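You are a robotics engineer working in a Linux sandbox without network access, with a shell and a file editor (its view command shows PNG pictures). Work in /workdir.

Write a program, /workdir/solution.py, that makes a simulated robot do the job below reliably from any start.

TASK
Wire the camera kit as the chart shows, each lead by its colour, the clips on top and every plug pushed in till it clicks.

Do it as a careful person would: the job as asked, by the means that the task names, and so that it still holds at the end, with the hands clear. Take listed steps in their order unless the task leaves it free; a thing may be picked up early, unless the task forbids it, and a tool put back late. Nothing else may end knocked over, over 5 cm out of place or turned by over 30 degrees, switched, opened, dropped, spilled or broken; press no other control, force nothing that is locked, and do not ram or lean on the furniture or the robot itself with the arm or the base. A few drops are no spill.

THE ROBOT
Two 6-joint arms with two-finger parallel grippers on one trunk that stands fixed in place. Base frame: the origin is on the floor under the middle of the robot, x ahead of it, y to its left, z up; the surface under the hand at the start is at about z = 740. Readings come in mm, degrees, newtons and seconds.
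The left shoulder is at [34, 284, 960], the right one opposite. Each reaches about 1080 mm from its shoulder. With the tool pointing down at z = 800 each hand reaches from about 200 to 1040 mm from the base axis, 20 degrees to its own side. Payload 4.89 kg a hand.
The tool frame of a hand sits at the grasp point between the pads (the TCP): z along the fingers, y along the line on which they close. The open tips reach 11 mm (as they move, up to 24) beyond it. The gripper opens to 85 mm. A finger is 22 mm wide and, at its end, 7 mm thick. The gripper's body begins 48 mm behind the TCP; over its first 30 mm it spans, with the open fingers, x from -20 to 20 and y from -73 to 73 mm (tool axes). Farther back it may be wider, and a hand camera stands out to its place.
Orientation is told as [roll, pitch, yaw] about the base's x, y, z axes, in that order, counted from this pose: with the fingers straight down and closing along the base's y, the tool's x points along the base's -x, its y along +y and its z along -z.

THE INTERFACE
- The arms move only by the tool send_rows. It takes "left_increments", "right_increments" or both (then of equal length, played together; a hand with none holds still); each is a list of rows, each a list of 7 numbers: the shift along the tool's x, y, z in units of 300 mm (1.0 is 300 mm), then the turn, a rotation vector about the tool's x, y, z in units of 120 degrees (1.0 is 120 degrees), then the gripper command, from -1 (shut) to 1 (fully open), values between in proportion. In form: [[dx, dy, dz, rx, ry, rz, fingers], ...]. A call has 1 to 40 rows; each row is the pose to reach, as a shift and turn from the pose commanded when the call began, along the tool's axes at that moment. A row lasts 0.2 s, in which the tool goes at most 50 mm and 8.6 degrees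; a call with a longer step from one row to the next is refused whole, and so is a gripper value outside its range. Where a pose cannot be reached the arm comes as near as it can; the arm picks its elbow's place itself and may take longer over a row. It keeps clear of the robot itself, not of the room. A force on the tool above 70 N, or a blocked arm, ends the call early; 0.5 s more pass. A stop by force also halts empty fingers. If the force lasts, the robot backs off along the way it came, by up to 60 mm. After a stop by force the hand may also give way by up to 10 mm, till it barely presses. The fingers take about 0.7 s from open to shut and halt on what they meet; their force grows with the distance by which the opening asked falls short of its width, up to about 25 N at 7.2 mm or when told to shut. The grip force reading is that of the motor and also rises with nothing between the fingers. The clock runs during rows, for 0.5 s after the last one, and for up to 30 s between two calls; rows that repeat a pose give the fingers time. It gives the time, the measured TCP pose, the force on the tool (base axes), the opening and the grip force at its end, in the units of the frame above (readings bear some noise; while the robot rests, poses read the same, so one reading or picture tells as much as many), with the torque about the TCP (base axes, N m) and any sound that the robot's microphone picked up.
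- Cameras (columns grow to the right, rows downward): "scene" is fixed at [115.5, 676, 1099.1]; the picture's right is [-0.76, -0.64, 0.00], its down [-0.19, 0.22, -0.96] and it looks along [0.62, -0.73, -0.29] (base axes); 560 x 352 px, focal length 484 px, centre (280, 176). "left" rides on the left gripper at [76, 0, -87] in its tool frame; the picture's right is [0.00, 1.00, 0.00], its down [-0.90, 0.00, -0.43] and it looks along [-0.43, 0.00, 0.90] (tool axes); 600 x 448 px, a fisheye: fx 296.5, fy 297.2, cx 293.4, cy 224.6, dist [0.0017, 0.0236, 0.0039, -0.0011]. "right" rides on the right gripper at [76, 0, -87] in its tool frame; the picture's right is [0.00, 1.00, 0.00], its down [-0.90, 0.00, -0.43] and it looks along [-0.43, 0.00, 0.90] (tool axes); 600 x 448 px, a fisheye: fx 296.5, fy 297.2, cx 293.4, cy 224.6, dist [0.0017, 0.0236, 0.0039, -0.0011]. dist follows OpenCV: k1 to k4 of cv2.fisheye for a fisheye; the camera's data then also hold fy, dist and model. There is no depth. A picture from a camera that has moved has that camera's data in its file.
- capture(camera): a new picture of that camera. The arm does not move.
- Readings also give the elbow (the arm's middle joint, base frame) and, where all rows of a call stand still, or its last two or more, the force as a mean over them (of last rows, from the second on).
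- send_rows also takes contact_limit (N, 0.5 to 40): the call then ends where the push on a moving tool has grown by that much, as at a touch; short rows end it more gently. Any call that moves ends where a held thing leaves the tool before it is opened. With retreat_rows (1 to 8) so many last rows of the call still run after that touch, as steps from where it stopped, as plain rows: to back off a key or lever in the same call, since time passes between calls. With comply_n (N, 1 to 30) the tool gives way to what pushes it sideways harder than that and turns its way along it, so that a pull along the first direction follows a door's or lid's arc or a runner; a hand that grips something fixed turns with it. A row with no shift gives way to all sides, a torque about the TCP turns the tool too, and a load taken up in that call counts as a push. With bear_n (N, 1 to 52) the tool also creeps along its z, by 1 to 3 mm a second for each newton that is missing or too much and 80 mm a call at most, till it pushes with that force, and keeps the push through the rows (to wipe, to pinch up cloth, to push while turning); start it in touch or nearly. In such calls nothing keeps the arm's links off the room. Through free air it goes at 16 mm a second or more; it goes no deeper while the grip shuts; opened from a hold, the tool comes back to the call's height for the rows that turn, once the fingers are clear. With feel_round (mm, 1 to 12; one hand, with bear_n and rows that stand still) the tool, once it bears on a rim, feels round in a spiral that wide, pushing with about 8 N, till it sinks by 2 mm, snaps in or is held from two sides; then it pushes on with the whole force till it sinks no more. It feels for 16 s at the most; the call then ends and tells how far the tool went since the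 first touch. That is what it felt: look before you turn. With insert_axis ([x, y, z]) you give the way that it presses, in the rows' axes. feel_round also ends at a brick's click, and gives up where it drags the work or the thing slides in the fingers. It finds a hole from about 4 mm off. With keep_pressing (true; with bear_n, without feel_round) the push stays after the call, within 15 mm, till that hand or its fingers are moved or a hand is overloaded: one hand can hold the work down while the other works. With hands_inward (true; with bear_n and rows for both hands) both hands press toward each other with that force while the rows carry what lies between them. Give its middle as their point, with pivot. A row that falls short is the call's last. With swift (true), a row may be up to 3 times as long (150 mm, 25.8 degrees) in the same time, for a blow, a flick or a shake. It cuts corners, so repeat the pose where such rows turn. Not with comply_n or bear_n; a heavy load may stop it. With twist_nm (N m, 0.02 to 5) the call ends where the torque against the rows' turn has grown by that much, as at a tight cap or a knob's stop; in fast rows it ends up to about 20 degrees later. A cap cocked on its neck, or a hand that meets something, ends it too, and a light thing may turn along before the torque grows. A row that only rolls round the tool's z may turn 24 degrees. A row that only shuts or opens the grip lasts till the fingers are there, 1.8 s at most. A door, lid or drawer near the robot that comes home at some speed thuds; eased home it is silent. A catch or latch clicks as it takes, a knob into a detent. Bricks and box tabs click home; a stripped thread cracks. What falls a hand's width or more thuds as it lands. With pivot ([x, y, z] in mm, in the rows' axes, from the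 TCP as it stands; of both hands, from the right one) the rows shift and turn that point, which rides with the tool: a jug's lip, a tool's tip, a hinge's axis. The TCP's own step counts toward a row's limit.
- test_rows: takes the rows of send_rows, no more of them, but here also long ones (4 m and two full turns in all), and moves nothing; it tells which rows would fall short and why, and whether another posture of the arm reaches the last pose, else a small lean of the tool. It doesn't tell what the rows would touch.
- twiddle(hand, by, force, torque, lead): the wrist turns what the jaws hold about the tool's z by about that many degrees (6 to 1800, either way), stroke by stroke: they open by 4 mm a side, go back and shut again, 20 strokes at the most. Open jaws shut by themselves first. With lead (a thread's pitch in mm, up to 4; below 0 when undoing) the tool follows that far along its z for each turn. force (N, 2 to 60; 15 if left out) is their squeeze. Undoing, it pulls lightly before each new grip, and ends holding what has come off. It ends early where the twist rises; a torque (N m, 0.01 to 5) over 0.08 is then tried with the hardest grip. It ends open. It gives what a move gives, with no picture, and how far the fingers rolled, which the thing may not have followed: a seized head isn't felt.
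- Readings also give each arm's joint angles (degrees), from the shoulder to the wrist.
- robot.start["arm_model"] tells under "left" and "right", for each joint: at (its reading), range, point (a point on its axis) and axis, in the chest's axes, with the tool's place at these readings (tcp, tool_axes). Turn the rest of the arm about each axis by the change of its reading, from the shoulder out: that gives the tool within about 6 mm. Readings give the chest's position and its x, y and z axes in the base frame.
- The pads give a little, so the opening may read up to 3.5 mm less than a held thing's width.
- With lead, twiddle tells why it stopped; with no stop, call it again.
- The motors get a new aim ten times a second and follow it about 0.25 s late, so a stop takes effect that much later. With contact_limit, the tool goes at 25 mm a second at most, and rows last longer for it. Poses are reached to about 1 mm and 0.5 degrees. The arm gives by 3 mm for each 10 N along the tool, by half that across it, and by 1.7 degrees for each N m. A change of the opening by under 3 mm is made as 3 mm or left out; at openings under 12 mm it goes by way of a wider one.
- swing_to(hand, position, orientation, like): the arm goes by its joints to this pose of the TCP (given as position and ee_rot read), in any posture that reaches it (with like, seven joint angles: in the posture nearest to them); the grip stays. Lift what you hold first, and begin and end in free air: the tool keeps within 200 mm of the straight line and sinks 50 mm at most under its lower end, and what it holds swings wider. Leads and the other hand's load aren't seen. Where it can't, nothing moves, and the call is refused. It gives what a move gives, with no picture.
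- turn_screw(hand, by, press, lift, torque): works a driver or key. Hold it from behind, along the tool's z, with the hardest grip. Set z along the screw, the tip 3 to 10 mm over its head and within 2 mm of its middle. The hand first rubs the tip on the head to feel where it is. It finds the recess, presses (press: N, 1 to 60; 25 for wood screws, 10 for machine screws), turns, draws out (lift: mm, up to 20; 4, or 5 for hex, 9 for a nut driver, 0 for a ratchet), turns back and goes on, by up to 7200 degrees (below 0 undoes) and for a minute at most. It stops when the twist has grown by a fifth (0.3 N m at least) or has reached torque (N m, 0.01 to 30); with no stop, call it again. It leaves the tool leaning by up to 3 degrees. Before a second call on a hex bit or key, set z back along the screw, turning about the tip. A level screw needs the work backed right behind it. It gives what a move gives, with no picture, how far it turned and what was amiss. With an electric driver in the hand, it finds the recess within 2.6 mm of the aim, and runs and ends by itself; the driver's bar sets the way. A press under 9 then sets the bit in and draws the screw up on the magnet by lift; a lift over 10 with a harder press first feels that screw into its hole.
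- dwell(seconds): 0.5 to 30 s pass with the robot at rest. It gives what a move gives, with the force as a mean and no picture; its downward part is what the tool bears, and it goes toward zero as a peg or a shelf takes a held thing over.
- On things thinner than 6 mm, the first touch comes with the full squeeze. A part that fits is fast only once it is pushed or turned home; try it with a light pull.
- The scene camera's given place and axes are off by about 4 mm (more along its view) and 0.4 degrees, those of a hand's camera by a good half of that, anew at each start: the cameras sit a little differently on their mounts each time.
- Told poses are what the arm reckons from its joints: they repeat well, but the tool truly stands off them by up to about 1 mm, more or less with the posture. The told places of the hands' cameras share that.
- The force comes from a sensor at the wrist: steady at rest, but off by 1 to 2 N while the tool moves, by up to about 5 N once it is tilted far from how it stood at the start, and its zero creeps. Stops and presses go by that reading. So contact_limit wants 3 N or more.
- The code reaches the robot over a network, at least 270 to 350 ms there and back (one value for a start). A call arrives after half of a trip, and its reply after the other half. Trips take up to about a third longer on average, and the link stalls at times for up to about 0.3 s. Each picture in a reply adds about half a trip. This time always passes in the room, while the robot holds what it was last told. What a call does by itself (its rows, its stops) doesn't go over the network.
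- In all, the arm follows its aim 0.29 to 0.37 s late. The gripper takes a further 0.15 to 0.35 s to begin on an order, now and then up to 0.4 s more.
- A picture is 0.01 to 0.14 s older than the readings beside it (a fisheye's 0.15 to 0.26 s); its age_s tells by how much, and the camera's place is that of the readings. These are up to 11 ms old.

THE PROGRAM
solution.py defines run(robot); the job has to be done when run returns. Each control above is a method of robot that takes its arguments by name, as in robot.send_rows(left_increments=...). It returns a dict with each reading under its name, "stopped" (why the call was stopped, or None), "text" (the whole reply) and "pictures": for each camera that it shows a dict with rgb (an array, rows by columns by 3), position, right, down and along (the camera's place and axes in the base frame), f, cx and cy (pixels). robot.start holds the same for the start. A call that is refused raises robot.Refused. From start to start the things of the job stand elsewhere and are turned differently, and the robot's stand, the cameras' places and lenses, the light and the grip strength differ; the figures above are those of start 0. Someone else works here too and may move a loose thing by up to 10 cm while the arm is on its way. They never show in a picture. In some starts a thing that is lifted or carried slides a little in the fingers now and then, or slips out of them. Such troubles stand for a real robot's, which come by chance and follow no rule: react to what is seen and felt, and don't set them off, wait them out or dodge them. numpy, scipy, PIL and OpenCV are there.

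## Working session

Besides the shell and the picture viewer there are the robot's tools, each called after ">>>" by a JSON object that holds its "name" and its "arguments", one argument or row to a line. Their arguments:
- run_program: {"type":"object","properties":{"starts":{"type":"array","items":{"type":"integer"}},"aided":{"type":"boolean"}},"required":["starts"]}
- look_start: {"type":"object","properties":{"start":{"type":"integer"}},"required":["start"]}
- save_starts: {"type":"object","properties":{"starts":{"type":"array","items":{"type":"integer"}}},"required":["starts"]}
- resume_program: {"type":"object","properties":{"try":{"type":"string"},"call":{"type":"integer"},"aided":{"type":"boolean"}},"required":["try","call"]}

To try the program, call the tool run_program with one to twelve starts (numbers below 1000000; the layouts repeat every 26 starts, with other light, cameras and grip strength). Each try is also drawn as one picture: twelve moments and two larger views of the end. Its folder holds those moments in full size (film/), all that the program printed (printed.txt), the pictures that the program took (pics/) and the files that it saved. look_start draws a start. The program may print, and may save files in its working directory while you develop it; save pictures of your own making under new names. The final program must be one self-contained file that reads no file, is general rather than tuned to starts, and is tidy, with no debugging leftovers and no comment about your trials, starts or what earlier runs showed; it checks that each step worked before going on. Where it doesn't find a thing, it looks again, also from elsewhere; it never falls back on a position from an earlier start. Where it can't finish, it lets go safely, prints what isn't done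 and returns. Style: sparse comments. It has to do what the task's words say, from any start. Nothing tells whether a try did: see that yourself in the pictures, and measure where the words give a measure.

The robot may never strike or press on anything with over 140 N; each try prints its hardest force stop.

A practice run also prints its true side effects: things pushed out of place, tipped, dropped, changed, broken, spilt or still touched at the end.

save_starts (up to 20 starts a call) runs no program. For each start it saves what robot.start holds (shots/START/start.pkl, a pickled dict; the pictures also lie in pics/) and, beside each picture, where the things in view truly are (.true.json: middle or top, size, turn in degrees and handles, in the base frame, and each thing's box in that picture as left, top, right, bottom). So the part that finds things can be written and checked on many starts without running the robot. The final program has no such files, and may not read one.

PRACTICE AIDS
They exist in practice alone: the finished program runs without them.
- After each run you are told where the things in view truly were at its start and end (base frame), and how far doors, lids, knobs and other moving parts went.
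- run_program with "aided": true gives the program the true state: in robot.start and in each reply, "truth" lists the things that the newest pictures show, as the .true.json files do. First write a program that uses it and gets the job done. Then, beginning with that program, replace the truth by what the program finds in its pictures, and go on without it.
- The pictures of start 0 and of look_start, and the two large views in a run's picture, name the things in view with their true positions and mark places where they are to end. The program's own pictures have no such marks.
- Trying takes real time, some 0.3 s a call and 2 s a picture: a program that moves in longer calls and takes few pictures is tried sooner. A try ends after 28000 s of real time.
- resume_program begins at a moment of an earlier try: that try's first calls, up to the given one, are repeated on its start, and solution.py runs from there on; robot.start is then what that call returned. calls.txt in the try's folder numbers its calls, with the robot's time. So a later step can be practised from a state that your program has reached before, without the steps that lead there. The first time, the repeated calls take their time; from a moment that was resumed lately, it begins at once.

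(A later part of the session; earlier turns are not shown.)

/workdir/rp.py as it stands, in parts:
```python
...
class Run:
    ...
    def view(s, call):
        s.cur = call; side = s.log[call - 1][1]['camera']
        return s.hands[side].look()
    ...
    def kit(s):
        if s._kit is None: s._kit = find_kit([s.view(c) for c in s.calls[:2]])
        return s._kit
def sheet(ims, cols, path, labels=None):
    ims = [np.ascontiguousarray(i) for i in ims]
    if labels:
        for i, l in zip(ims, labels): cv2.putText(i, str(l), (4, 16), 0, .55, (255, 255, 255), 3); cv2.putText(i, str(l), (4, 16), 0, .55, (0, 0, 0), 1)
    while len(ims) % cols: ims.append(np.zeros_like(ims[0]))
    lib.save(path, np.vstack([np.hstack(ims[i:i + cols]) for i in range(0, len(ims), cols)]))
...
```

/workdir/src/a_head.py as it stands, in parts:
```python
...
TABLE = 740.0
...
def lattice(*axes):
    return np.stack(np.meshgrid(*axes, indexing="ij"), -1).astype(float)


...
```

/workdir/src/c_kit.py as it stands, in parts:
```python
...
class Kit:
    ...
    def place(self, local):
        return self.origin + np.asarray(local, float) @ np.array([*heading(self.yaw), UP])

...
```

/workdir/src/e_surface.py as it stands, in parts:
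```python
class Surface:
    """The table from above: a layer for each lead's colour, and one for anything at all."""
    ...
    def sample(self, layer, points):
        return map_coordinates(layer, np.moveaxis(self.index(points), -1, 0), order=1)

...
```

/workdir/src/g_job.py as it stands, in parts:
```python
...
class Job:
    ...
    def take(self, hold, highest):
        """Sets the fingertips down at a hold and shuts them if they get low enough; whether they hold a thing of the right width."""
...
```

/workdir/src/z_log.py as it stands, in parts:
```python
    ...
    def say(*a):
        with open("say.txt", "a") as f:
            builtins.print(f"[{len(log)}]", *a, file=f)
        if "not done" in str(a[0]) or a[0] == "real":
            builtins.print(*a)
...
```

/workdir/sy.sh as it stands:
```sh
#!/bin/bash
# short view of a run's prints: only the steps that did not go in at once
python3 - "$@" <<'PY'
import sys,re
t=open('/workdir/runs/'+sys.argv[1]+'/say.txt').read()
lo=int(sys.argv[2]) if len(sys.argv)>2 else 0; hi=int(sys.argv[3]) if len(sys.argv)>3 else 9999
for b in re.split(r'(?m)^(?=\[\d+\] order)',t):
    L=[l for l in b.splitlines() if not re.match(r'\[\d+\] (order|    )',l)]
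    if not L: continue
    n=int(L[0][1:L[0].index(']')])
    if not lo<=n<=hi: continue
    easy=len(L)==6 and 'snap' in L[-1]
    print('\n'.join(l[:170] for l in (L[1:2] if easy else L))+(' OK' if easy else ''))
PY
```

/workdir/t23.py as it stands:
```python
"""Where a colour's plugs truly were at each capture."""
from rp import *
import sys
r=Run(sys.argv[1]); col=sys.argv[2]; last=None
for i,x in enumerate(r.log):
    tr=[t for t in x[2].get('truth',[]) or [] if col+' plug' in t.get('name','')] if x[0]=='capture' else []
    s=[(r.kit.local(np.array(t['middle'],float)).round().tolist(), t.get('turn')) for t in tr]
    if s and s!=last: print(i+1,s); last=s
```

View /workdir/v/s.png

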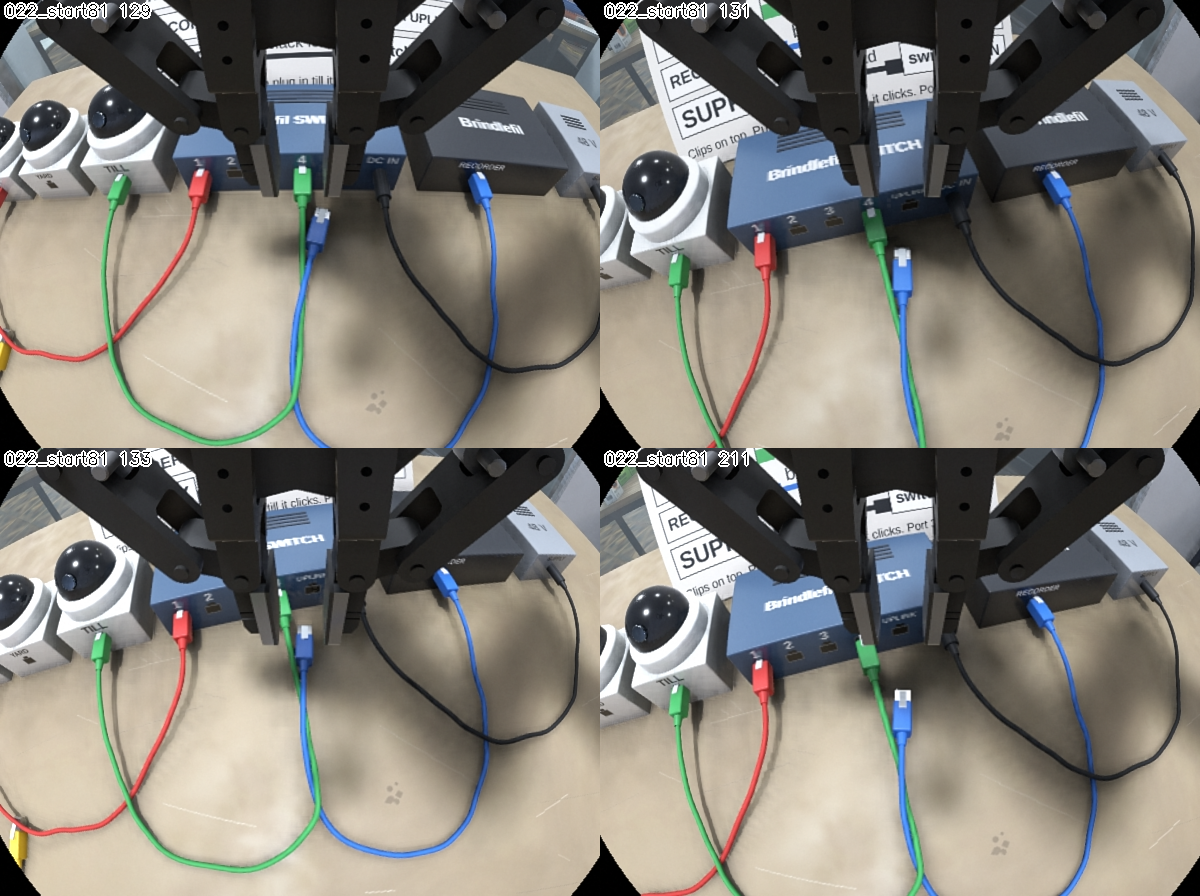

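```bash
cd /workdir && python3 - <<'EOF'
from rp import *
r=Run('022_start81'); print(r.log[128][2]['truth'][:2])
EOF
./sy.sh 022_start78 | cut -c1-150 | head -120; grep order runs/022_start78/say.txt | head -9 | cut -c1-200
```

```text
[{'name': 'red lead', 'centre': [709.0, 292.0, 754.0], 'corners': [[796.0, 440.0, 766.0], [711.0, 402.0, 757.0], [689.0, 204.0, 746.0], [796.0, 145.0, 766.0]], 'top_z': 766.0}, {'name': 'red plug', 'centre': [819.0, 440.0, 766.0], 'size': [14.0, 13.0, 49.0], 'yaw': -90.0, 'tilt': 90, 'foot_top_z': [759.0, 773.0]}]
[9] blue 0 [([-175.0, -208.0], 4, 0.87), ([-195.0, -86.0], 1, 0.86)]
[11]   close UPLINK [-192.   -86.1] 2 0.89 [0. 0.] ('right', 0, False, -5.0)
[15]   take -0.5 14.1
[17]   nose moved [-0.2  0.1  0.3] dip 1.6 match 0.82 socket [-0.7 -2.2  0. ] 1.0 blue True 14.1
[19]   in 0 1.1 6.0 [-6.4 -0.6 -0.5] []
[20]   home 0 [12.3 -0.2 -0.6] [-0.2 -0.2 -0.6] []
[22]   home -3.5 [14.7  0.1 -0.2] [-17.7  -5.   -1.6] ['snap']
[30]   close RECORDER [-157.3 -232.2] -26 0.89 [0. 0.] ('right', 0, False, -5.0) OK
[50]   close TILL [-58.4  26.1] 11 0.88 [0. 0.] ('left', 0, False, -5.0) OK
[65] green 0 [([-33.0, -96.0], -2, 0.84)]
[67]   close port 4 [-30.3 -96.3] 0 0.88 [ 0. 26.] None
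[67]   pull plan green [-75. -96.] -2 [-30.  18.] back 45 turn 0 raised False clutter 0 cost 1.21 183
[69]   cable [-75. -96.] -2 0.99 0
[73]   take -0.8 3.5
[83]   close port 4 [-61.6 -79.6] -2 0.9 [0. 0.] ('left', 0, False, -5.0) OK
[100]   close port 2 [-102.4  219.2] 27 0.87 [0. 0.] ('left', 0, False, -5.0) OK
[117]   close YARD [-162.7  294. ] 68 0.85 [0. 0.] ('left', 0, False, -5.0) OK
[137]   close DC IN [ -39.4 -408.3] -36 0.91 [0. 0.] ('right', 0, False, -5.0) OK
[153]   close SUPPLY [-117.2 -488.2] -65 0.93 [0. 0.] ('right', 0, False, -5.0) OK
[167] red 0 [([-104.0, 84.0], 45, 0.86), ([-152.0, 29.0], 122, 0.61)]
[171]   close DOOR [-158.2   25.2] 0 0.71 [ 68. 263.] None
[171]   pull plan red [-136.   25.] 0 [ 90. 240.] back -22 turn 0 raised True clutter 0 cost 1.9 225
[177]   take 5.0 14.1
[185] red 1 [([-85.0, 110.0], -1, 0.88), ([-108.0, 264.0], 58, 0.64)]
[187]   close DOOR [-107.8  262.2] 58 0.81 [0. 0.] ('left', 0, False, -5.0)
[191]   take -0.8 13.1
[193]   nose moved [-5.  -0.1 -7.7] dip -16.5 match 0.5 socket [-1.  -0.1  0. ] 0.76 red False 13.1
[200] red 2 [([-112.0, 258.0], 45, 0.85), ([-88.0, 92.0], -18, 0.65)]
[202]   close DOOR [-111.6  257.6] 47 0.82 [0. 0.] ('left', 0, False, -5.0)
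[206]   take -1.0 13.1
[208]   nose moved [-9.3  1.2 -0.9] dip -3.4 match 0.57 socket [-1.3 -0.5  0. ] 1.0 red True 13.1
[215] red 3 [([-89.0, 108.0], -9, 0.88), ([-80.0, 259.0], 34, 0.85)]
[217]   close DOOR [-79.4 258.8] 35 0.82 [0. 0.] ('left', 0, False, -5.0)
[221]   take -0.8 17.9
[221]   no hold -0.8 17.9
[226] red 4 [([-90.0, 105.0], -11, 0.88), ([-81.0, 260.0], 38, 0.85)]
[228]   close port 1 [-88.8 105. ] -10 0.9 [139. 162.] None
[228]   pull plan red [-189.  184.] 56 [-12.  36.] back 155 turn 0 raised False clutter 0 cost 4.86 60
[230]   cable [-188.  183.] 60 0.85 0
[234]   take 2.9 0.0
[234]   no hold 2.9 0.0
[239] red 5 [([-92.0, 101.0], -12, 0.86), ([-86.0, 260.0], 41, 0.84)]
[241]   close DOOR [-84.4 258.7] 38 0.8 [0. 0.] None
[241]   pull plan red [-95. 250.] 38 [22. 40.] back 14 turn -19 raised False clutter 0 cost 0.72 160
[245]   take -0.6 18.9
[245]   no hold -0.6 18.9
[250] red 6 [([-91.0, 101.0], -11, 0.86), ([-85.0, 260.0], 41, 0.84)]
[252]   close port 1 [-89.9 101.3] -10 0.89 [128. 149.] None
[252]   pull plan red [-68.  98.] -10 [ 30. -80.] back -22 turn 10 raised True clutter 67 cost 5.07 35
[255]   take 5.9 13.1
[263] red 7 [([-75.0, 27.0], -26, 0.87), ([-121.0, 212.0], 64, 0.75)]
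[265]   close DOOR [-121.3  211. ] 65 0.81 [0. 0.] ('left', 0, False, -5.0)
[269]   take -0.8 18.9
[269]   no hold -0.8 18.9
[274] red 8 [([-74.0, 27.0], -26, 0.88), ([-122.0, 213.0], 67, 0.79)]
[276]   close DOOR [-122.7  212.7] 69 0.79 [139.   0.] None
[276]   pull plan red [-131.  191.] 71 [-48. -30.] back 210.0 turn 0 raised False clutter 0 cost 5.41 170
[278]   cable [-131.  191.] 71 0.99 0
[282]   take -0.5 7.7
[282]   no hold -0.5 7.7
[287] red 9 [([-73.0, 25.0], -25, 0.87), ([-123.0, 214.0], 68, 0.74)]
[289]   close port 1 [-73.6  26.1] -25 0.89 [145.   2.] None
[289]   pull plan red [-146.   69.] -45 [-66.  -6.] back 85 turn 0 raised False clutter 3 cost 3.39 131
[291]   cable [-147.   68.] -37 1.0 1
[295]   take 4.0 3.2
[303] red 10 [([-137.0, 34.0], -42, 0.86), ([-191.0, 218.0], 71, 0.84)]
[305]   close port 1 [-135.8   33.3] -42 0.89 [ 0. 19.] ('left', 6, False, -5.0)
[309]   take -1.0 13.1
[311]   nose moved [-4.6 -0.2 -4.6] dip -10.0 match 0.67 socket [-0.6 -1.4  0. ] 1.0 red True 13.1
[318] red 11 [([-202.0, 184.0], 94, 0.87), ([-75.0, 31.0], -12, 0.87)]
[320]   close port 1 [-73.9  30.3] -11 0.9 [134.   0.] None
[320]   pull plan red [-164.   59.] -39 [-54. -18.] back 95 turn 0 raised False clutter 0 cost 3.91 176
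[322]   cable [-164.   58.] -43 1.0 0
[326]   take -0.6 3.5
[328]   snag 0 [ 4.1 -0.8 -0.5] [-208.   60.   48.]
[332]   hooked [ 3.8 -2.7 -1.4] 45
[336] red 12 [([-281.0, 171.0], 121, 0.83), ([-112.0, 40.0], -16, 0.85)]
[338]   close port 1 [-110.5   39.5] -15 0.89 [130.   1.] None
[338]   pull plan red [-239.  116.] -47 [-144.  -12.] back 155 turn 0 raised False clutter 0 cost 5.86 170
[340]   cable [-239.  116.] -47 0.99 0
[344]   take -0.6 2.6
[354] red 13 [([-143.0, 28.0], -37, 0.9), ([-422.0, 139.0], 148, 0.79)]
[356]   close DOOR [-418.6  134.5] 154 0.83 [0. 0.] None
[356]   pull plan red [-438.  144.] -26 [ 81. 104.] back -22 turn -100 raised False clutter 0 cost 2.86 295
[360]   take -0.4 14.1
[370] red 14 [([-141.0, 39.0], -35, 0.88), ([-363.0, 228.0], 90, 0.85)]
[372]   close DOOR [-362.3  226.7] 91 0.85 [0. 0.] ('left', 0, False, -5.0)
[376]   take -0.5 14.1
[378]   nose moved [-0.7 -0.1 -0.3] dip -0.8 match 0.57 socket [-0.8 -0.5  0. ] 1.0 red False 14.1
[385] red 15 [([-139.0, 42.0], -49, 0.88), ([-100.0, 273.0], 10, 0.89)]
[387]   close DOOR [-98.9 272.1] 12 0.85 [0. 0.] ('left', 0, False, -5.0)
[391]   take -0.7 17.6
[391]   no hold -0.7 17.6
[396] red 16 [([-138.0, 41.0], -48, 0.88), ([-101.0, 272.0], 9, 0.89)]
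[398]   close port 1 [-136.8   40.7] -47 0.89 [  0. 145.] ('left', 0, True, -5.0)
[401]   take 4.7 13.1
[403]   nose moved [-5.6 -1.1 -5.3] dip -11.6 match 0.62 socket [-0.7 -1.8  0. ] 1.0 red True 13.1
[410] red 17 [([-138.0, 214.0], 17, 0.88), ([-85.0, 37.0], -13, 0.87)]
[412]   close port 1 [-83.1  36.4] -13 0.9 [0. 0.] ('left', 0, False, -5.0)
[416]   take -0.8 12.8
[418]   nose moved [-5.1 -0.7 -5.1] dip -11.2 match 0.63 socket [-0.2 -1.6  0. ] 1.0 red True 12.8
[425] red 18 [([-141.0, 207.0], 21, 0.89), ([-82.0, 21.0], -19, 0.87)]
[427]   close DOOR [-139.8  206.3] 22 0.87 [0. 0.] ('left', 0, False, -5.0)
[431]   take -0.8 14.1
[433]   nose moved [ 0.3 -0.4 -0.9] dip -1.9 match 0.58 socket [-1.4 -0.3  0. ] 1.0 red False 14.1
[436] not done: debug cap
[436] real 1814 in calls 1709 pictures 87 208
[6] order ('blue', 'green', 'black', 'yellow', 'red') {'red>yel': 0.4, 'gre>red': 0.2, 'blu>gre': 1.5} E {'red>yel': 1.8, 'red>gre': 1.0, 'yel>red': 1.3, 'blu>gre': 1.1}
[26] order ('blue', 'green', 'yellow', 'black', 'red') {'gre>red': 0.2} E {'red>yel': 1.8, 'red>gre': 1.0, 'yel>red': 1.3, 'blu>gre': 1.1}
[43] order ('green', 'yellow', 'black', 'red') {'yel>red': 0.6, 'gre>red': 0.6} E {'red>gre': 1.0, 'red>yel': 1.8, 'yel>red': 1.3, 'blu>gre': 1.1}
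[63] order ('green', 'yellow', 'black', 'red') {} E {'red>yel': 1.8, 'yel>red': 1.3, 'blu>gre': 1.2}
[79] order ('green', 'yellow', 'black', 'red') {'yel>red': 1.3} E {'red>yel': 1.9, 'yel>red': 1.3}
[96] order ('yellow', 'black', 'red') {'yel>red': 1.5} E {'red>yel': 1.9, 'yel>red': 1.3}
[113] order ('yellow', 'black', 'red') {'bla>red': 0.6} E {'yel>red': 1.3}
[130] order ('black', 'red') {'gre>red': 0.2} E {'yel>red': 1.4, 'gre>red': 1.2}
[149] order ('black', 'red') {'yel>red': 0.6, 'gre>red': 1.2} E {'yel>red': 1.4, 'gre>red': 1.4}
```

```bash
cd /workdir && sed -i "s/t\['middle'\]/t['centre']/; s/t.get('turn')/(t.get('yaw'), t.get('tilt'))/" t23.py; python3 t23.py 022_start81 green | tail -12; python3 rp.py 022_start78:48,98,115,165,167,185
```

```text
2 [([-119.0, -27.0, 6.0], (-69.0, 90)), ([-64.0, -141.0, 6.0], (-66.0, 90))]
51 [([-43.0, 87.0, 26.0], (-90.0, 91)), ([-62.0, -144.0, 6.0], (-67.0, 90))]
60 [([-11.0, 87.0, 26.0], (-90.0, 90)), ([-62.0, -144.0, 6.0], (-67.0, 90))]
68 [([-11.0, 87.0, 26.0], (-90.0, 90)), ([-42.0, -85.0, 26.0], (-90.0, 90))]
78 [([-11.0, 87.0, 26.0], (-90.0, 90)), ([-10.0, -85.0, 26.0], (-90.0, 90))]
145 [([-11.0, 87.0, 26.0], (-90.0, 90)), ([-12.0, -85.0, 26.0], (-90.0, 91))]
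161 [([-11.0, 87.0, 26.0], (-90.0, 90)), ([-12.0, -85.0, 25.0], (-90.0, 92))]
177 [([-11.0, 87.0, 26.0], (-90.0, 90)), ([-13.0, -85.0, 25.0], (-90.0, 92))]
193 [([-11.0, 87.0, 26.0], (-90.0, 90)), ([-14.0, -85.0, 25.0], (-90.0, 92))]
209 [([-11.0, 87.0, 26.0], (-90.0, 90)), ([-14.0, -85.0, 25.0], (-90.0, 91))]
216 [([-11.0, 87.0, 26.0], (-90.0, 90)), ([-18.0, -85.0, 23.0], (-90.0, 96))]
226 [([-11.0, 87.0, 26.0], (-90.0, 90)), ([-18.0, -86.0, 24.0], (-89.0, 96))]Traceback (most recent call last):
  File "/workdir/rp.py", line 41, in <module>
    ims.append(rgb(r.files[int(c)])[::-1, ::-1]); lab.append(f'{n} {c}')
                   ~~~~~~~^^^^^^^^
KeyError: 48
```

View /workdir/v/s.png

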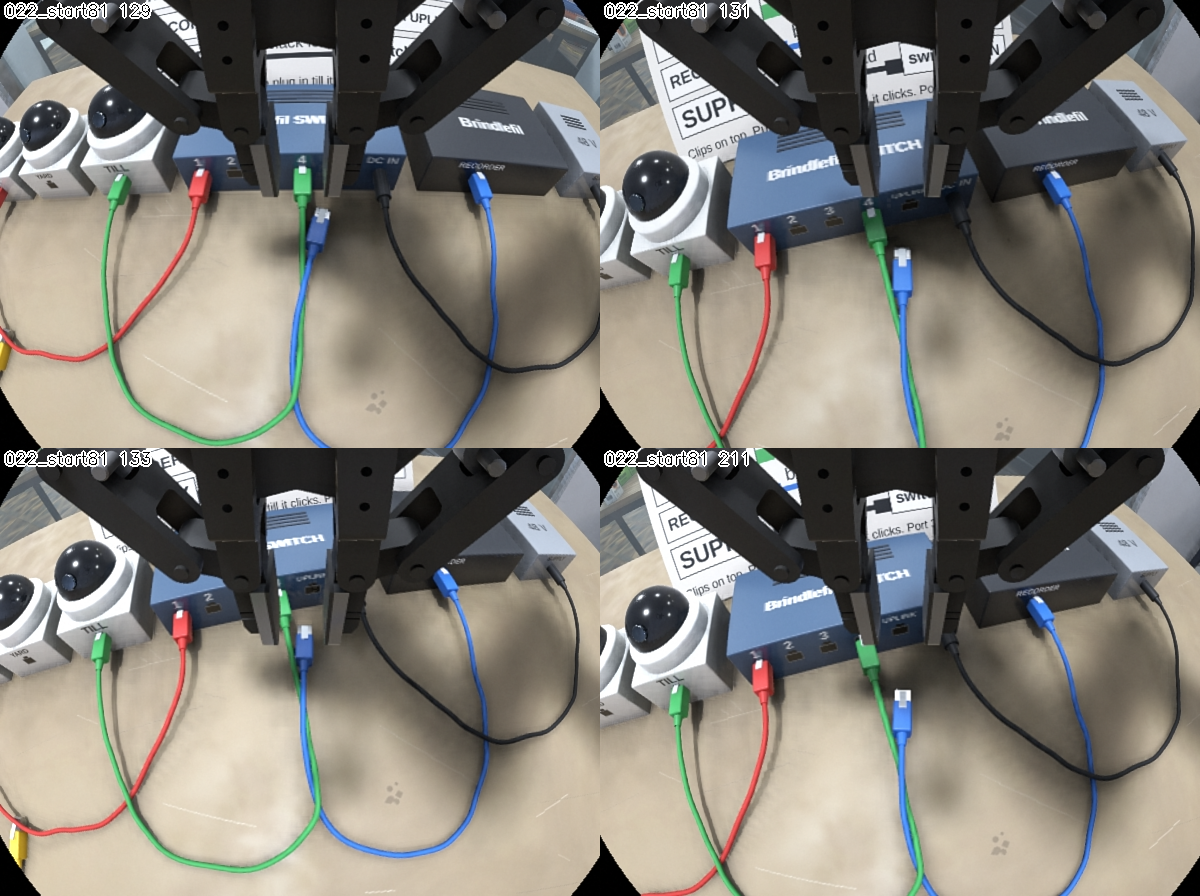

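```bash
cd /workdir && sed -i 's/            ims.append(rgb(r.files\[int(c)\])/            c = max(k for k in r.calls if k <= int(c)); ims.append(rgb(r.files[int(c)])/' rp.py; python3 rp.py 022_start78:46,98,115,165,167,185; python3 t23.py 022_start78 red
```

```text
2 [([-127.0, 173.0, 7.0], (-95.0, 87)), ([-154.0, 25.0, 6.0], (-104.0, 90))]
81 [([-127.0, 173.0, 7.0], (-96.0, 87)), ([-154.0, 25.0, 6.0], (-104.0, 90))]
106 [([-101.0, 82.0, 9.0], (-54.0, 90)), ([-153.0, 26.0, 6.0], (-95.0, 90))]
115 [([-99.0, 85.0, 9.0], (-46.0, 90)), ([-151.0, 24.0, 6.0], (-92.0, 90))]
123 [([-99.0, 86.0, 9.0], (-44.0, 90)), ([-151.0, 24.0, 6.0], (-92.0, 90))]
133 [([-99.0, 86.0, 9.0], (-43.0, 90)), ([-151.0, 24.0, 6.0], (-92.0, 90))]
185 [([-78.0, 109.0, 8.0], (-179.0, 85)), ([-104.0, 266.0, 11.0], (148.0, 94))]
193 [([-63.0, 135.0, 10.0], (164.0, 79)), ([-45.0, 294.0, 32.0], (171.0, 98))]
200 [([-83.0, 91.0, 8.0], (79.0, 90)), ([-107.0, 261.0, 11.0], (139.0, 95))]
208 [([-72.0, 123.0, 9.0], (142.0, 83)), ([-44.0, 295.0, 29.0], (-177.0, 95))]
215 [([-83.0, 107.0, 7.0], (113.0, 89)), ([-75.0, 261.0, 11.0], (132.0, 96))]
226 [([-84.0, 104.0, 7.0], (102.0, 89)), ([-76.0, 263.0, 11.0], (136.0, 96))]
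239 [([-85.0, 101.0, 7.0], (169.0, 90)), ([-81.0, 263.0, 12.0], (138.0, 98))]
250 [([-85.0, 101.0, 7.0], (170.0, 89)), ([-81.0, 262.0, 12.0], (140.0, 99))]
263 [([-68.0, 25.0, 7.0], (155.0, 88)), ([-118.0, 216.0, 10.0], (154.0, 92))]
274 [([-68.0, 25.0, 7.0], (155.0, 88)), ([-119.0, 217.0, 11.0], (160.0, 96))]
287 [([-68.0, 25.0, 7.0], (156.0, 88)), ([-121.0, 218.0, 11.0], (161.0, 95))]
303 [([-132.0, 31.0, 8.0], (139.0, 87)), ([-188.0, 221.0, 11.0], (167.0, 95))]
311 [([-43.0, 1.0, 28.0], (171.0, 88)), ([-189.0, 165.0, 9.0], (-176.0, 90))]
318 [([-68.0, 30.0, 7.0], (162.0, 88)), ([-201.0, 189.0, 10.0], (-177.0, 91))]
336 [([-106.0, 39.0, 8.0], (166.0, 85)), ([-282.0, 176.0, 11.0], (-143.0, 95))]
352 [([-139.0, 25.0, 8.0], (145.0, 83)), ([-425.0, 143.0, 12.0], (-116.0, 105))]
354 [([-139.0, 25.0, 8.0], (145.0, 83)), ([-426.0, 139.0, 11.0], (-115.0, 104))]
368 [([-137.0, 37.0, 9.0], (148.0, 82)), ([-361.0, 233.0, 8.0], (179.0, 90))]
378 [([-141.0, 42.0, 10.0], (-171.0, 84)), ([-44.0, 294.0, 26.0], (90.0, 91))]
385 [([-134.0, 38.0, 8.0], (134.0, 86)), ([-93.0, 273.0, 8.0], (100.0, 90))]
396 [([-133.0, 38.0, 8.0], (134.0, 86)), ([-94.0, 273.0, 8.0], (100.0, 90))]
403 [([-44.0, 0.0, 27.0], (-19.0, 94)), ([-129.0, 218.0, 8.0], (128.0, 90))]
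410 [([-78.0, 36.0, 8.0], (169.0, 87)), ([-131.0, 216.0, 7.0], (108.0, 90))]
418 [([-43.0, 1.0, 27.0], (-174.0, 88)), ([-134.0, 207.0, 8.0], (125.0, 90))]
425 [([-75.0, 20.0, 8.0], (162.0, 87)), ([-134.0, 209.0, 7.0], (111.0, 90))]
433 [([-102.0, 65.0, 10.0], (-174.0, 82)), ([-45.0, 295.0, 26.0], (90.0, 93))]
```

View /workdir/v/s.png

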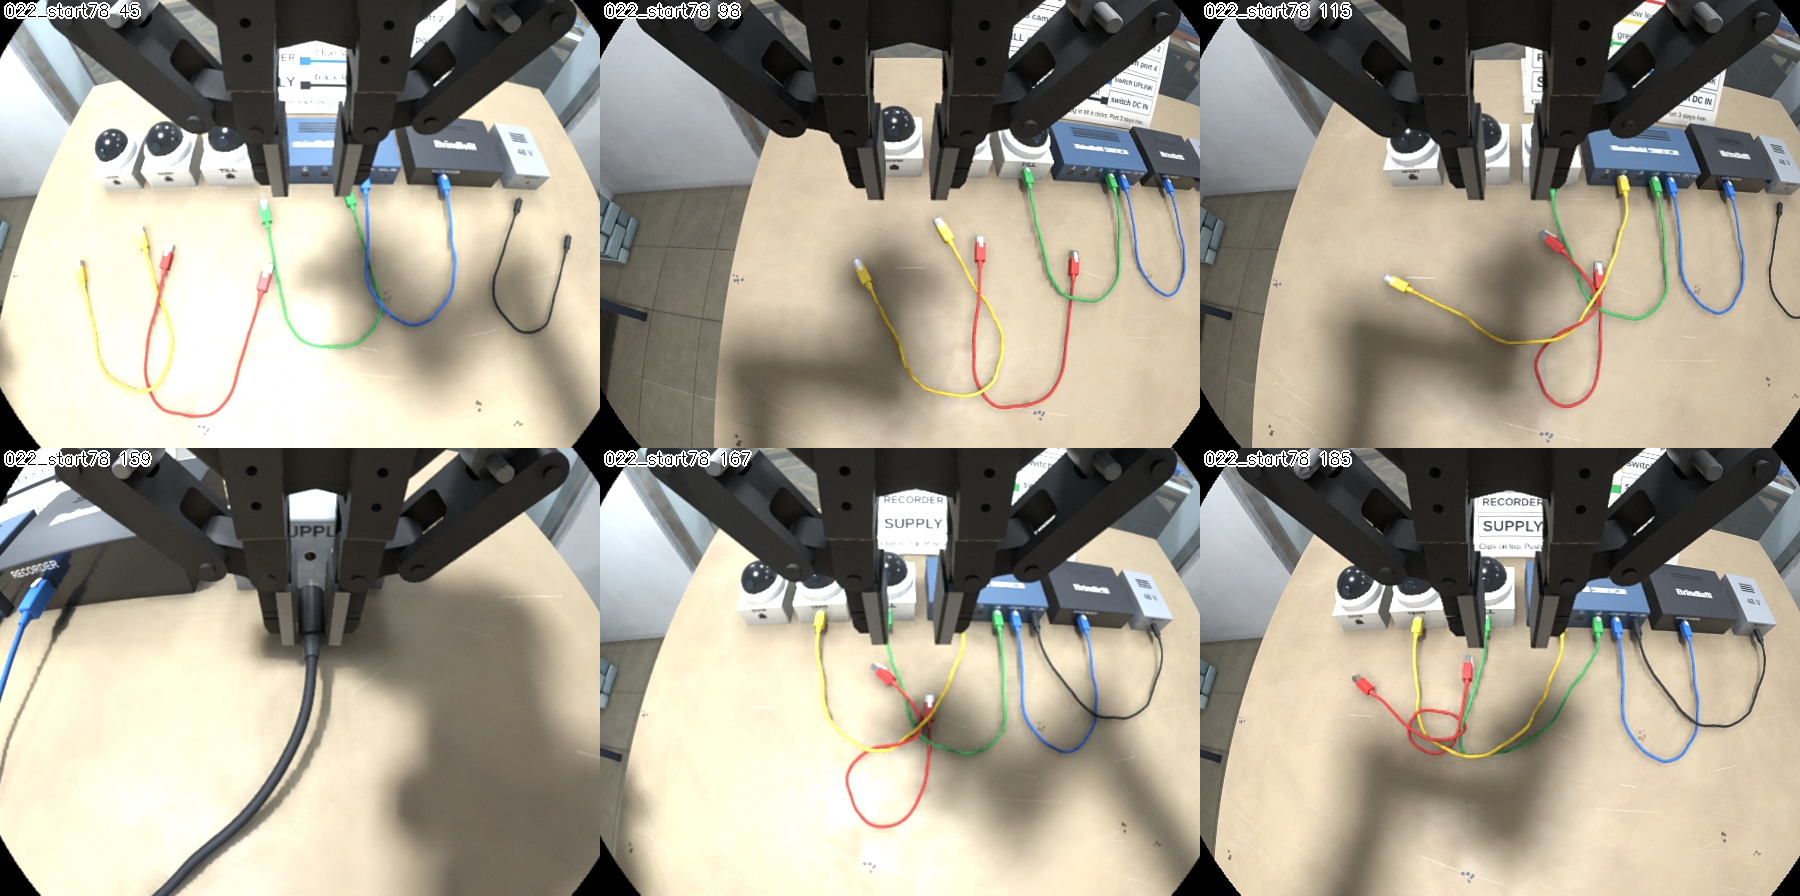

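```bash
cd /workdir && cat > endv.py <<'EOF'
"""Start and end from above for some runs."""
from rp import *
import sys
def top(r, vs):
    s=Surface(r.kit); cells=r.kit.place(lattice(np.arange(-400,20,1.0),np.arange(-520,480,1.0),[6.0])[:,:,0])
    im=np.zeros((*cells.shape[:2],3),np.uint8); best=np.zeros(cells.shape[:2])
    for v in vs:
        d=np.linalg.norm(cells-v.origin,axis=2); sh=(v.origin[2]-TABLE)/d**2*(v.sample(v.free,cells)>.99)
        m=sh>best; best[m]=sh[m]; im[m]=v.sample(v.picture['rgb'],cells)[m]
    return im[::-1,::-1]
if __name__=='__main__':
    ims=[];lab=[]
    for n in sys.argv[1:]:
        r=Run(n); seq=re.findall(r'close (\w+(?: [\dI]N?)?) .*\n.*take.*\n.*nose',open(f'runs/{n}/say.txt').read())
        ims+=[top(r,[r.view(c) for c in r.calls[:4]]), top(r,[r.view(c) for c in r.calls[-2:]])]; lab+=[n,' '.join(seq)]
    sheet(ims,2,'v/e.png',lab)
EOF
python3 endv.py 022_start85 022_start68 022_start67 022_start84
```

```text
(no output)
```

View /workdir/v/e.png

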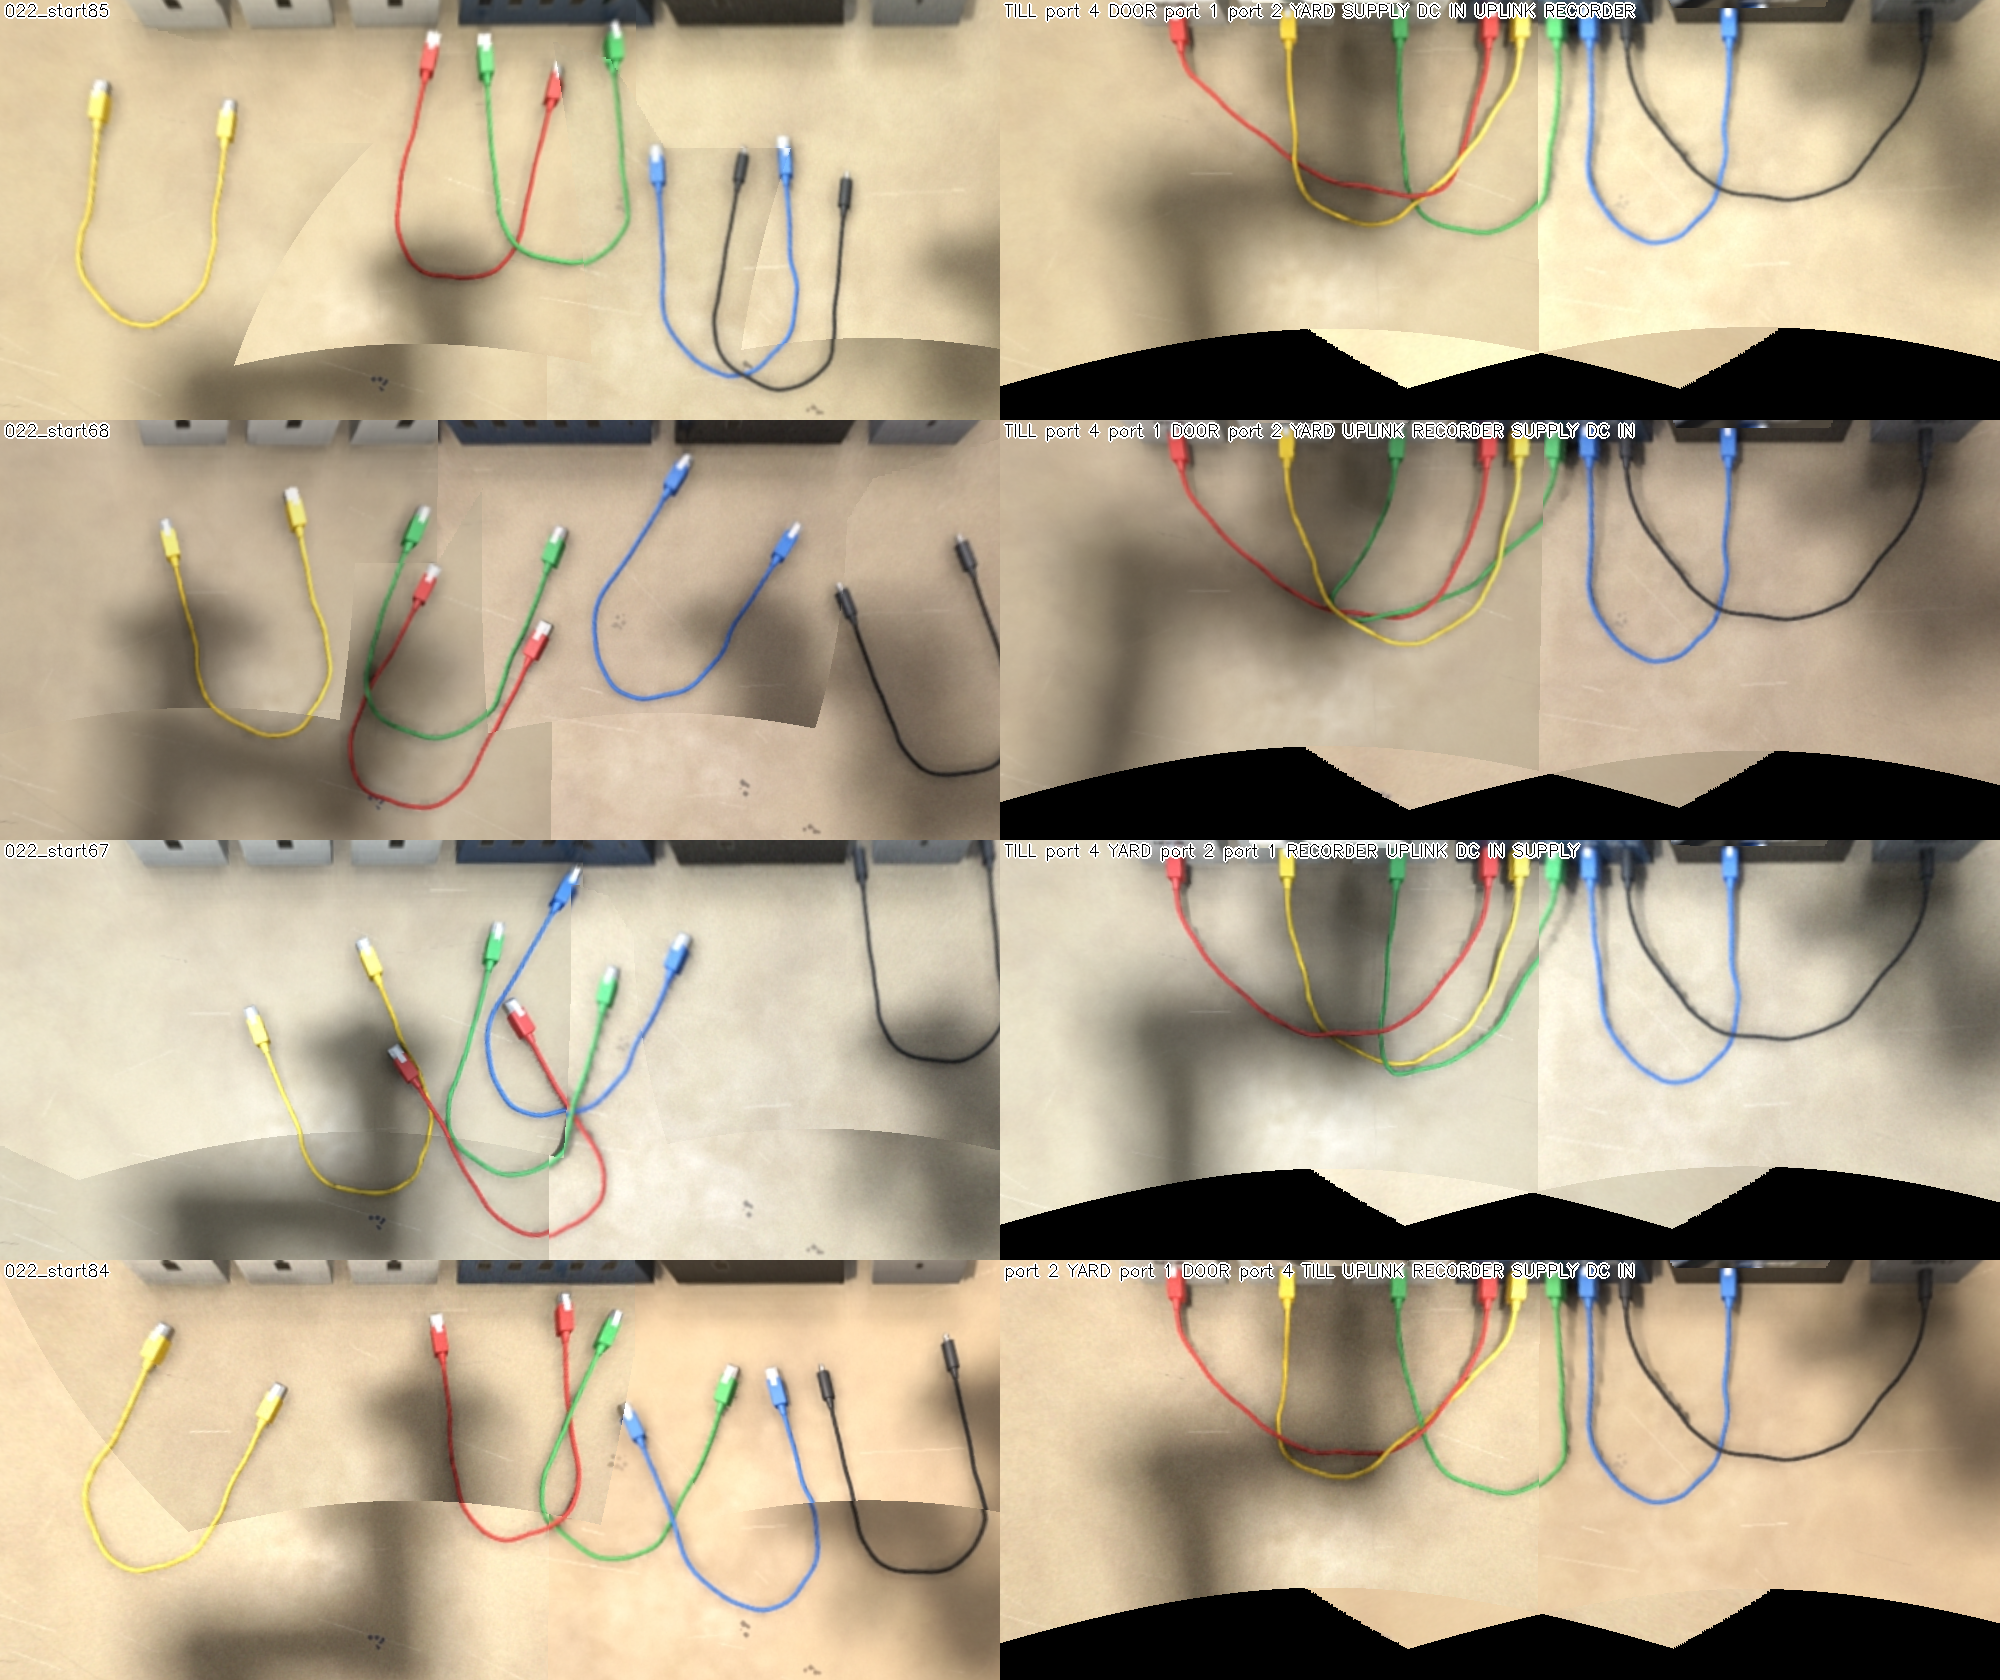

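```bash
cd /workdir && python3 t23.py 022_start68 red | tail -8;  python3 t23.py 022_start68 green | tail -5; ./sy.sh 022_start68 | cut -c1-150; python3 t23.py 022_start67 green | tail -5; ./sy.sh 022_start67 | cut -c1-150;  python3 t23.py 021_start49 yellow | tail -5
```

```text
50 [([-147.0, 56.0, 6.0], (-117.0, 90)), ([-43.0, -1.0, 26.0], (-90.0, 90))]
59 [([-146.0, 56.0, 6.0], (-115.0, 90)), ([-12.0, 1.0, 26.0], (-90.0, 89))]
74 [([-120.0, 158.0, 7.0], (-74.0, 89)), ([-12.0, 1.0, 26.0], (-90.0, 89))]
81 [([-45.0, 294.0, 26.0], (-90.0, 89)), ([-12.0, 1.0, 26.0], (-90.0, 90))]
90 [([-13.0, 296.0, 26.0], (-90.0, 89)), ([-12.0, 1.0, 26.0], (-90.0, 90))]
107 [([-13.0, 296.0, 26.0], (-90.0, 89)), ([-12.0, 2.0, 26.0], (-92.0, 90))]
131 [([-15.0, 294.0, 26.0], (-82.0, 90)), ([-12.0, 1.0, 26.0], (-91.0, 90))]
147 [([-15.0, 294.0, 26.0], (-83.0, 90)), ([-12.0, 1.0, 26.0], (-91.0, 90))]
43 [([-12.0, 86.0, 26.0], (-90.0, 90)), ([-11.0, -86.0, 26.0], (-90.0, 90))]
74 [([-13.0, 88.0, 26.0], (-95.0, 90)), ([-13.0, -84.0, 26.0], (-96.0, 90))]
81 [([-13.0, 87.0, 26.0], (-94.0, 90)), ([-13.0, -84.0, 26.0], (-96.0, 90))]
90 [([-13.0, 87.0, 26.0], (-94.0, 90)), ([-13.0, -84.0, 26.0], (-95.0, 90))]
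131 [([-13.0, 87.0, 26.0], (-94.0, 90)), ([-13.0, -85.0, 26.0], (-94.0, 90))]
[11]   close TILL [-95.6  67.7] -23 0.89 [0. 0.] ('right', 0, False, -5.0) OK
[28]   close port 4 [-115.2  -72.8] -21 0.9 [0. 0.] ('right', 0, False, -5.0) OK
[45]   close port 1 [-209.2  -55.3] -27 0.9 [ 0. 72.] ('right', 0, True, -5.0) OK
[59] red 0 [([-152.0, 58.0], -25, 0.87)]
[62]   close DOOR [-151.    58.6] -25 0.87 [ 0. 72.] ('left', 0, True, -5.0)
[65]   take 6.0 13.9
[66]   snag 90 [ 2.3 -2.6 -2.7] [-99. 123. 137.]
[67]   snag 0 [ 1.8 -3.7 -0.5] [-80. 180.  49.]
[68]   carry failed [-0.1 -0.1 -0.2] 13.9 None
[76]   close DOOR [-124.4  155.9] 16 0.87 [  0. 182.] ('left', 0, True, -5.0) OK
[92]   close port 2 [-79.  184.3] 12 0.86 [0. 0.] ('left', 0, False, -5.0) OK
[107] yellow 0 [([-57.0, 316.0], 60, 0.84)]
[109]   close YARD [-54.1 317. ] 63 0.84 [ 0. 41.] None
[109]   no pull
[111] yellow 3 [([-54.0, 317.0], 63, 0.84)]
[113]   close YARD [-53.8 317.5] 61 0.85 [ 0. 39.] None
[113]   no pull
[115] yellow 6 [([-54.0, 318.0], 61, 0.85)]
[117]   close YARD [-53.8 317.5] 61 0.85 [ 0. 43.] None
[117]   pull plan yellow [-176.  120.] 82 [  -6. -132.] back 200.0 turn 0 raised False clutter 71 cost 9.73 101
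[119]   cable [-174.  120.] 82 1.0 128
[123]   take 4.1 5.0
[124]   pull stopped [0.6 2.5 0.1]
[131] yellow 7 [([-50.0, 299.0], 62, 0.83)]
[133]   close YARD [-49.8 297. ] 63 0.8 [15. 18.] None
[133]   pull plan yellow [-101.  217.] 47 [-12. -78.] back 95 turn 0 raised False clutter 2 cost 3.71 126
[135]   cable [-101.  217.] 47 0.98 2
[139]   take 0.8 3.6
[149]   close YARD [-52.4 213.1] 48 0.81 [0. 0.] ('left', 0, False, -5.0) OK
[169]   close UPLINK [ -41.1 -193.9] -33 0.88 [0. 0.] ('right', 0, False, -5.0) OK
[186]   close RECORDER [-108.5 -302.9] -32 0.88 [0. 0.] ('right', 0, False, -5.0) OK
[203]   close SUPPLY [-118.4 -486. ] 22 0.9 [0. 0.] ('right', 0, False, -5.0) OK
[217] black 0 [([-158.0, -346.0], 22, 0.82)]
[219]   close DC IN [-157.3 -345.6] 22 0.88 [0. 0.] ('right', 0, False, -5.0)
[223]   take -0.5 12.9
[225]   nose moved [ 0.6 -0.  -0.4] dip -0.9 match 0.7 socket [-1.4  0.9  0. ] 1.0 black False 12.9
[227]   in 0 1.1 4.1 [0.4 0.5 0.1] []
[228]   home 0 [ 9.5  0.1 -0.5] [-0.2  0.2 -0.6] ['snap']
[237] real 961 in calls 889 pictures 49 118
71 [([-15.0, 85.0, 26.0], (-90.0, 89)), ([-13.0, -87.0, 26.0], (-90.0, 89))]
78 [([-16.0, 85.0, 25.0], (-90.0, 92)), ([-13.0, -87.0, 26.0], (-90.0, 90))]
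118 [([-16.0, 86.0, 27.0], (-93.0, 89)), ([-14.0, -85.0, 26.0], (-95.0, 89))]
127 [([-16.0, 86.0, 27.0], (-93.0, 89)), ([-14.0, -86.0, 26.0], (-95.0, 89))]
162 [([-16.0, 86.0, 26.0], (-93.0, 89)), ([-14.0, -86.0, 26.0], (-95.0, 89))]
[11]   close TILL [-93.4 -12.5] -12 0.9 [0. 0.] ('left', 0, False, -5.0) OK
[28]   close port 4 [-129.4 -124.5] -32 0.9 [0. 0.] ('left', 0, False, -5.0) OK
[45]   close YARD [-175.5  219.4] 22 0.87 [0. 0.] ('left', 0, False, -5.0) OK
[60] yellow 0 [([-94.0, 83.0], 32, 0.8)]
[62]   close port 2 [-94.3  83. ] 33 0.82 [ 69. 106.] None
[62]   pull plan yellow [-106.   75.] 33 [ 34. -52.] back 14 turn -33 raised True clutter 2 cost 1.22 100
[66]   take 7.9 3.5
[66]   no hold 7.9 3.5
[71] yellow 1 [([-85.0, 97.0], 39, 0.87)]
[73]   close port 2 [-84.5  98.5] 40 0.86 [  2. 129.] ('left', 0, True, -5.0)
[76]   take 6.1 14.1
[78]   nose moved [-1.2  0.   0.3] dip 1.6 match 0.83 socket [-1.7  0.4  0. ] 1.0 yellow True 14.1
[80]   in 0 1.1 3.5 [-1.6 -0.3 -2.2] []
[81]   home 0 [ 4.  -0.2 -0.2] [-2.6  0.1 -1.3] []
[84]   in 0 3.4 4.5 [-0.3  0.4 -2.3] []
[85]   home 0 [ 6.5 -0.2  0.1] [ 2.4 -0.8 -4.3] []
[87]   home -3.5 [14.2  0.   0.3] [-17.4   1.7  -5.9] ['snap']
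[95]   close port 1 [-166.5  -43.3] 33 0.9 [0. 0.] ('left', 0, False, -5.0) OK
[110] red 0 [([-166.0, 40.0], 8, 0.86)]
[112]   close DOOR [-165.1   39.8] 9 0.89 [ 0. 40.] ('left', 0, True, -5.0)
[115]   take 5.1 14.1
[116]   snag 90 [ 2.3 -3.3 -2.8] [-104.  132.  138.]
[118]   nose moved [-0.9 -0.1  0.1] dip 0.4 match 0.75 socket [-3.2  0.9  0. ] 1.0 red True 14.1
[120]   in 0 1.1 6.5 [-3.7  2.6 -0.3] []
[121]   home 0 [13.5  0.5 -0.3] [-24.4   2.6   3.4] ['snap']
[131]   close RECORDER [-100.2 -194.4] -24 0.89 [0. 0.] ('left', 0, False, -5.0) OK
[148] blue 0 [([-70.0, -80.0], -1, 0.0)]
[148]   close UPLINK [-70.1 -80.3] -1 0.0 [ 69. 198.] None
[148]   pull plan blue [-105.  -80.] 0 [ -0. -85.] back 35 turn 1 raised False clutter 0 cost 1.46 90
[150]   cable [-105.  -79.] 0 1.0 0
[154]   take 0.4 3.5
[166]   close UPLINK [ -35.5 -159.4] 2 0.88 [0. 0.] ('left', 0, False, -5.0) OK
[184] black 0 [([-7.0, -380.0], 8, 0.85), ([10.0, -507.0], 8, 0.81)]
[186]   close SUPPLY [   7.2 -507.8] 8 0.92 [0. 2.] None
[186]   pull plan black [ -28. -513.] 8 [-66.  53.] back 35 turn -8 raised False clutter 0 cost 1.86 320
[188]   cable [ -28. -513.] 8 0.92 0
[192]   take -0.1 3.5
[204]   close DC IN [  -9.6 -381.7] -4 0.89 [0. 4.] ('right', 6, False, -14.0) OK
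[218] black 0 [([-58.0, -454.0], -42, 0.83)]
[220]   close SUPPLY [ -57.1 -453. ] -42 0.88 [0. 0.] ('right', 0, False, -5.0)
[224]   take -0.3 12.8
[226]   nose moved [ 1.7  0.  -0.2] dip -0.3 match 0.65 socket [-1.3 -0.1  0. ] 1.0 black False 12.8
[228]   in 0 1.1 3.9 [ 0.1 -0.6 -1.1] []
[229]   home 0 [ 8.6  0.2 -0.1] [-2.2 -0.4 -1.8] ['snap']
[238] real 1032 in calls 957 pictures 48 120
194 [([-14.0, 189.0, 26.0], (-83.0, 90)), ([-13.0, -28.0, 26.0], (-91.0, 90))]
207 [([-15.0, 188.0, 26.0], (-81.0, 91)), ([-13.0, -28.0, 26.0], (-90.0, 90))]
221 [([-15.0, 188.0, 26.0], (-81.0, 91)), ([-13.0, -28.0, 26.0], (-91.0, 90))]
248 [([-15.0, 189.0, 26.0], (-82.0, 91)), ([-13.0, -28.0, 26.0], (-90.0, 91))]
262 [([-15.0, 189.0, 26.0], (-82.0, 91)), ([-13.0, -28.0, 26.0], (-91.0, 90))]
```

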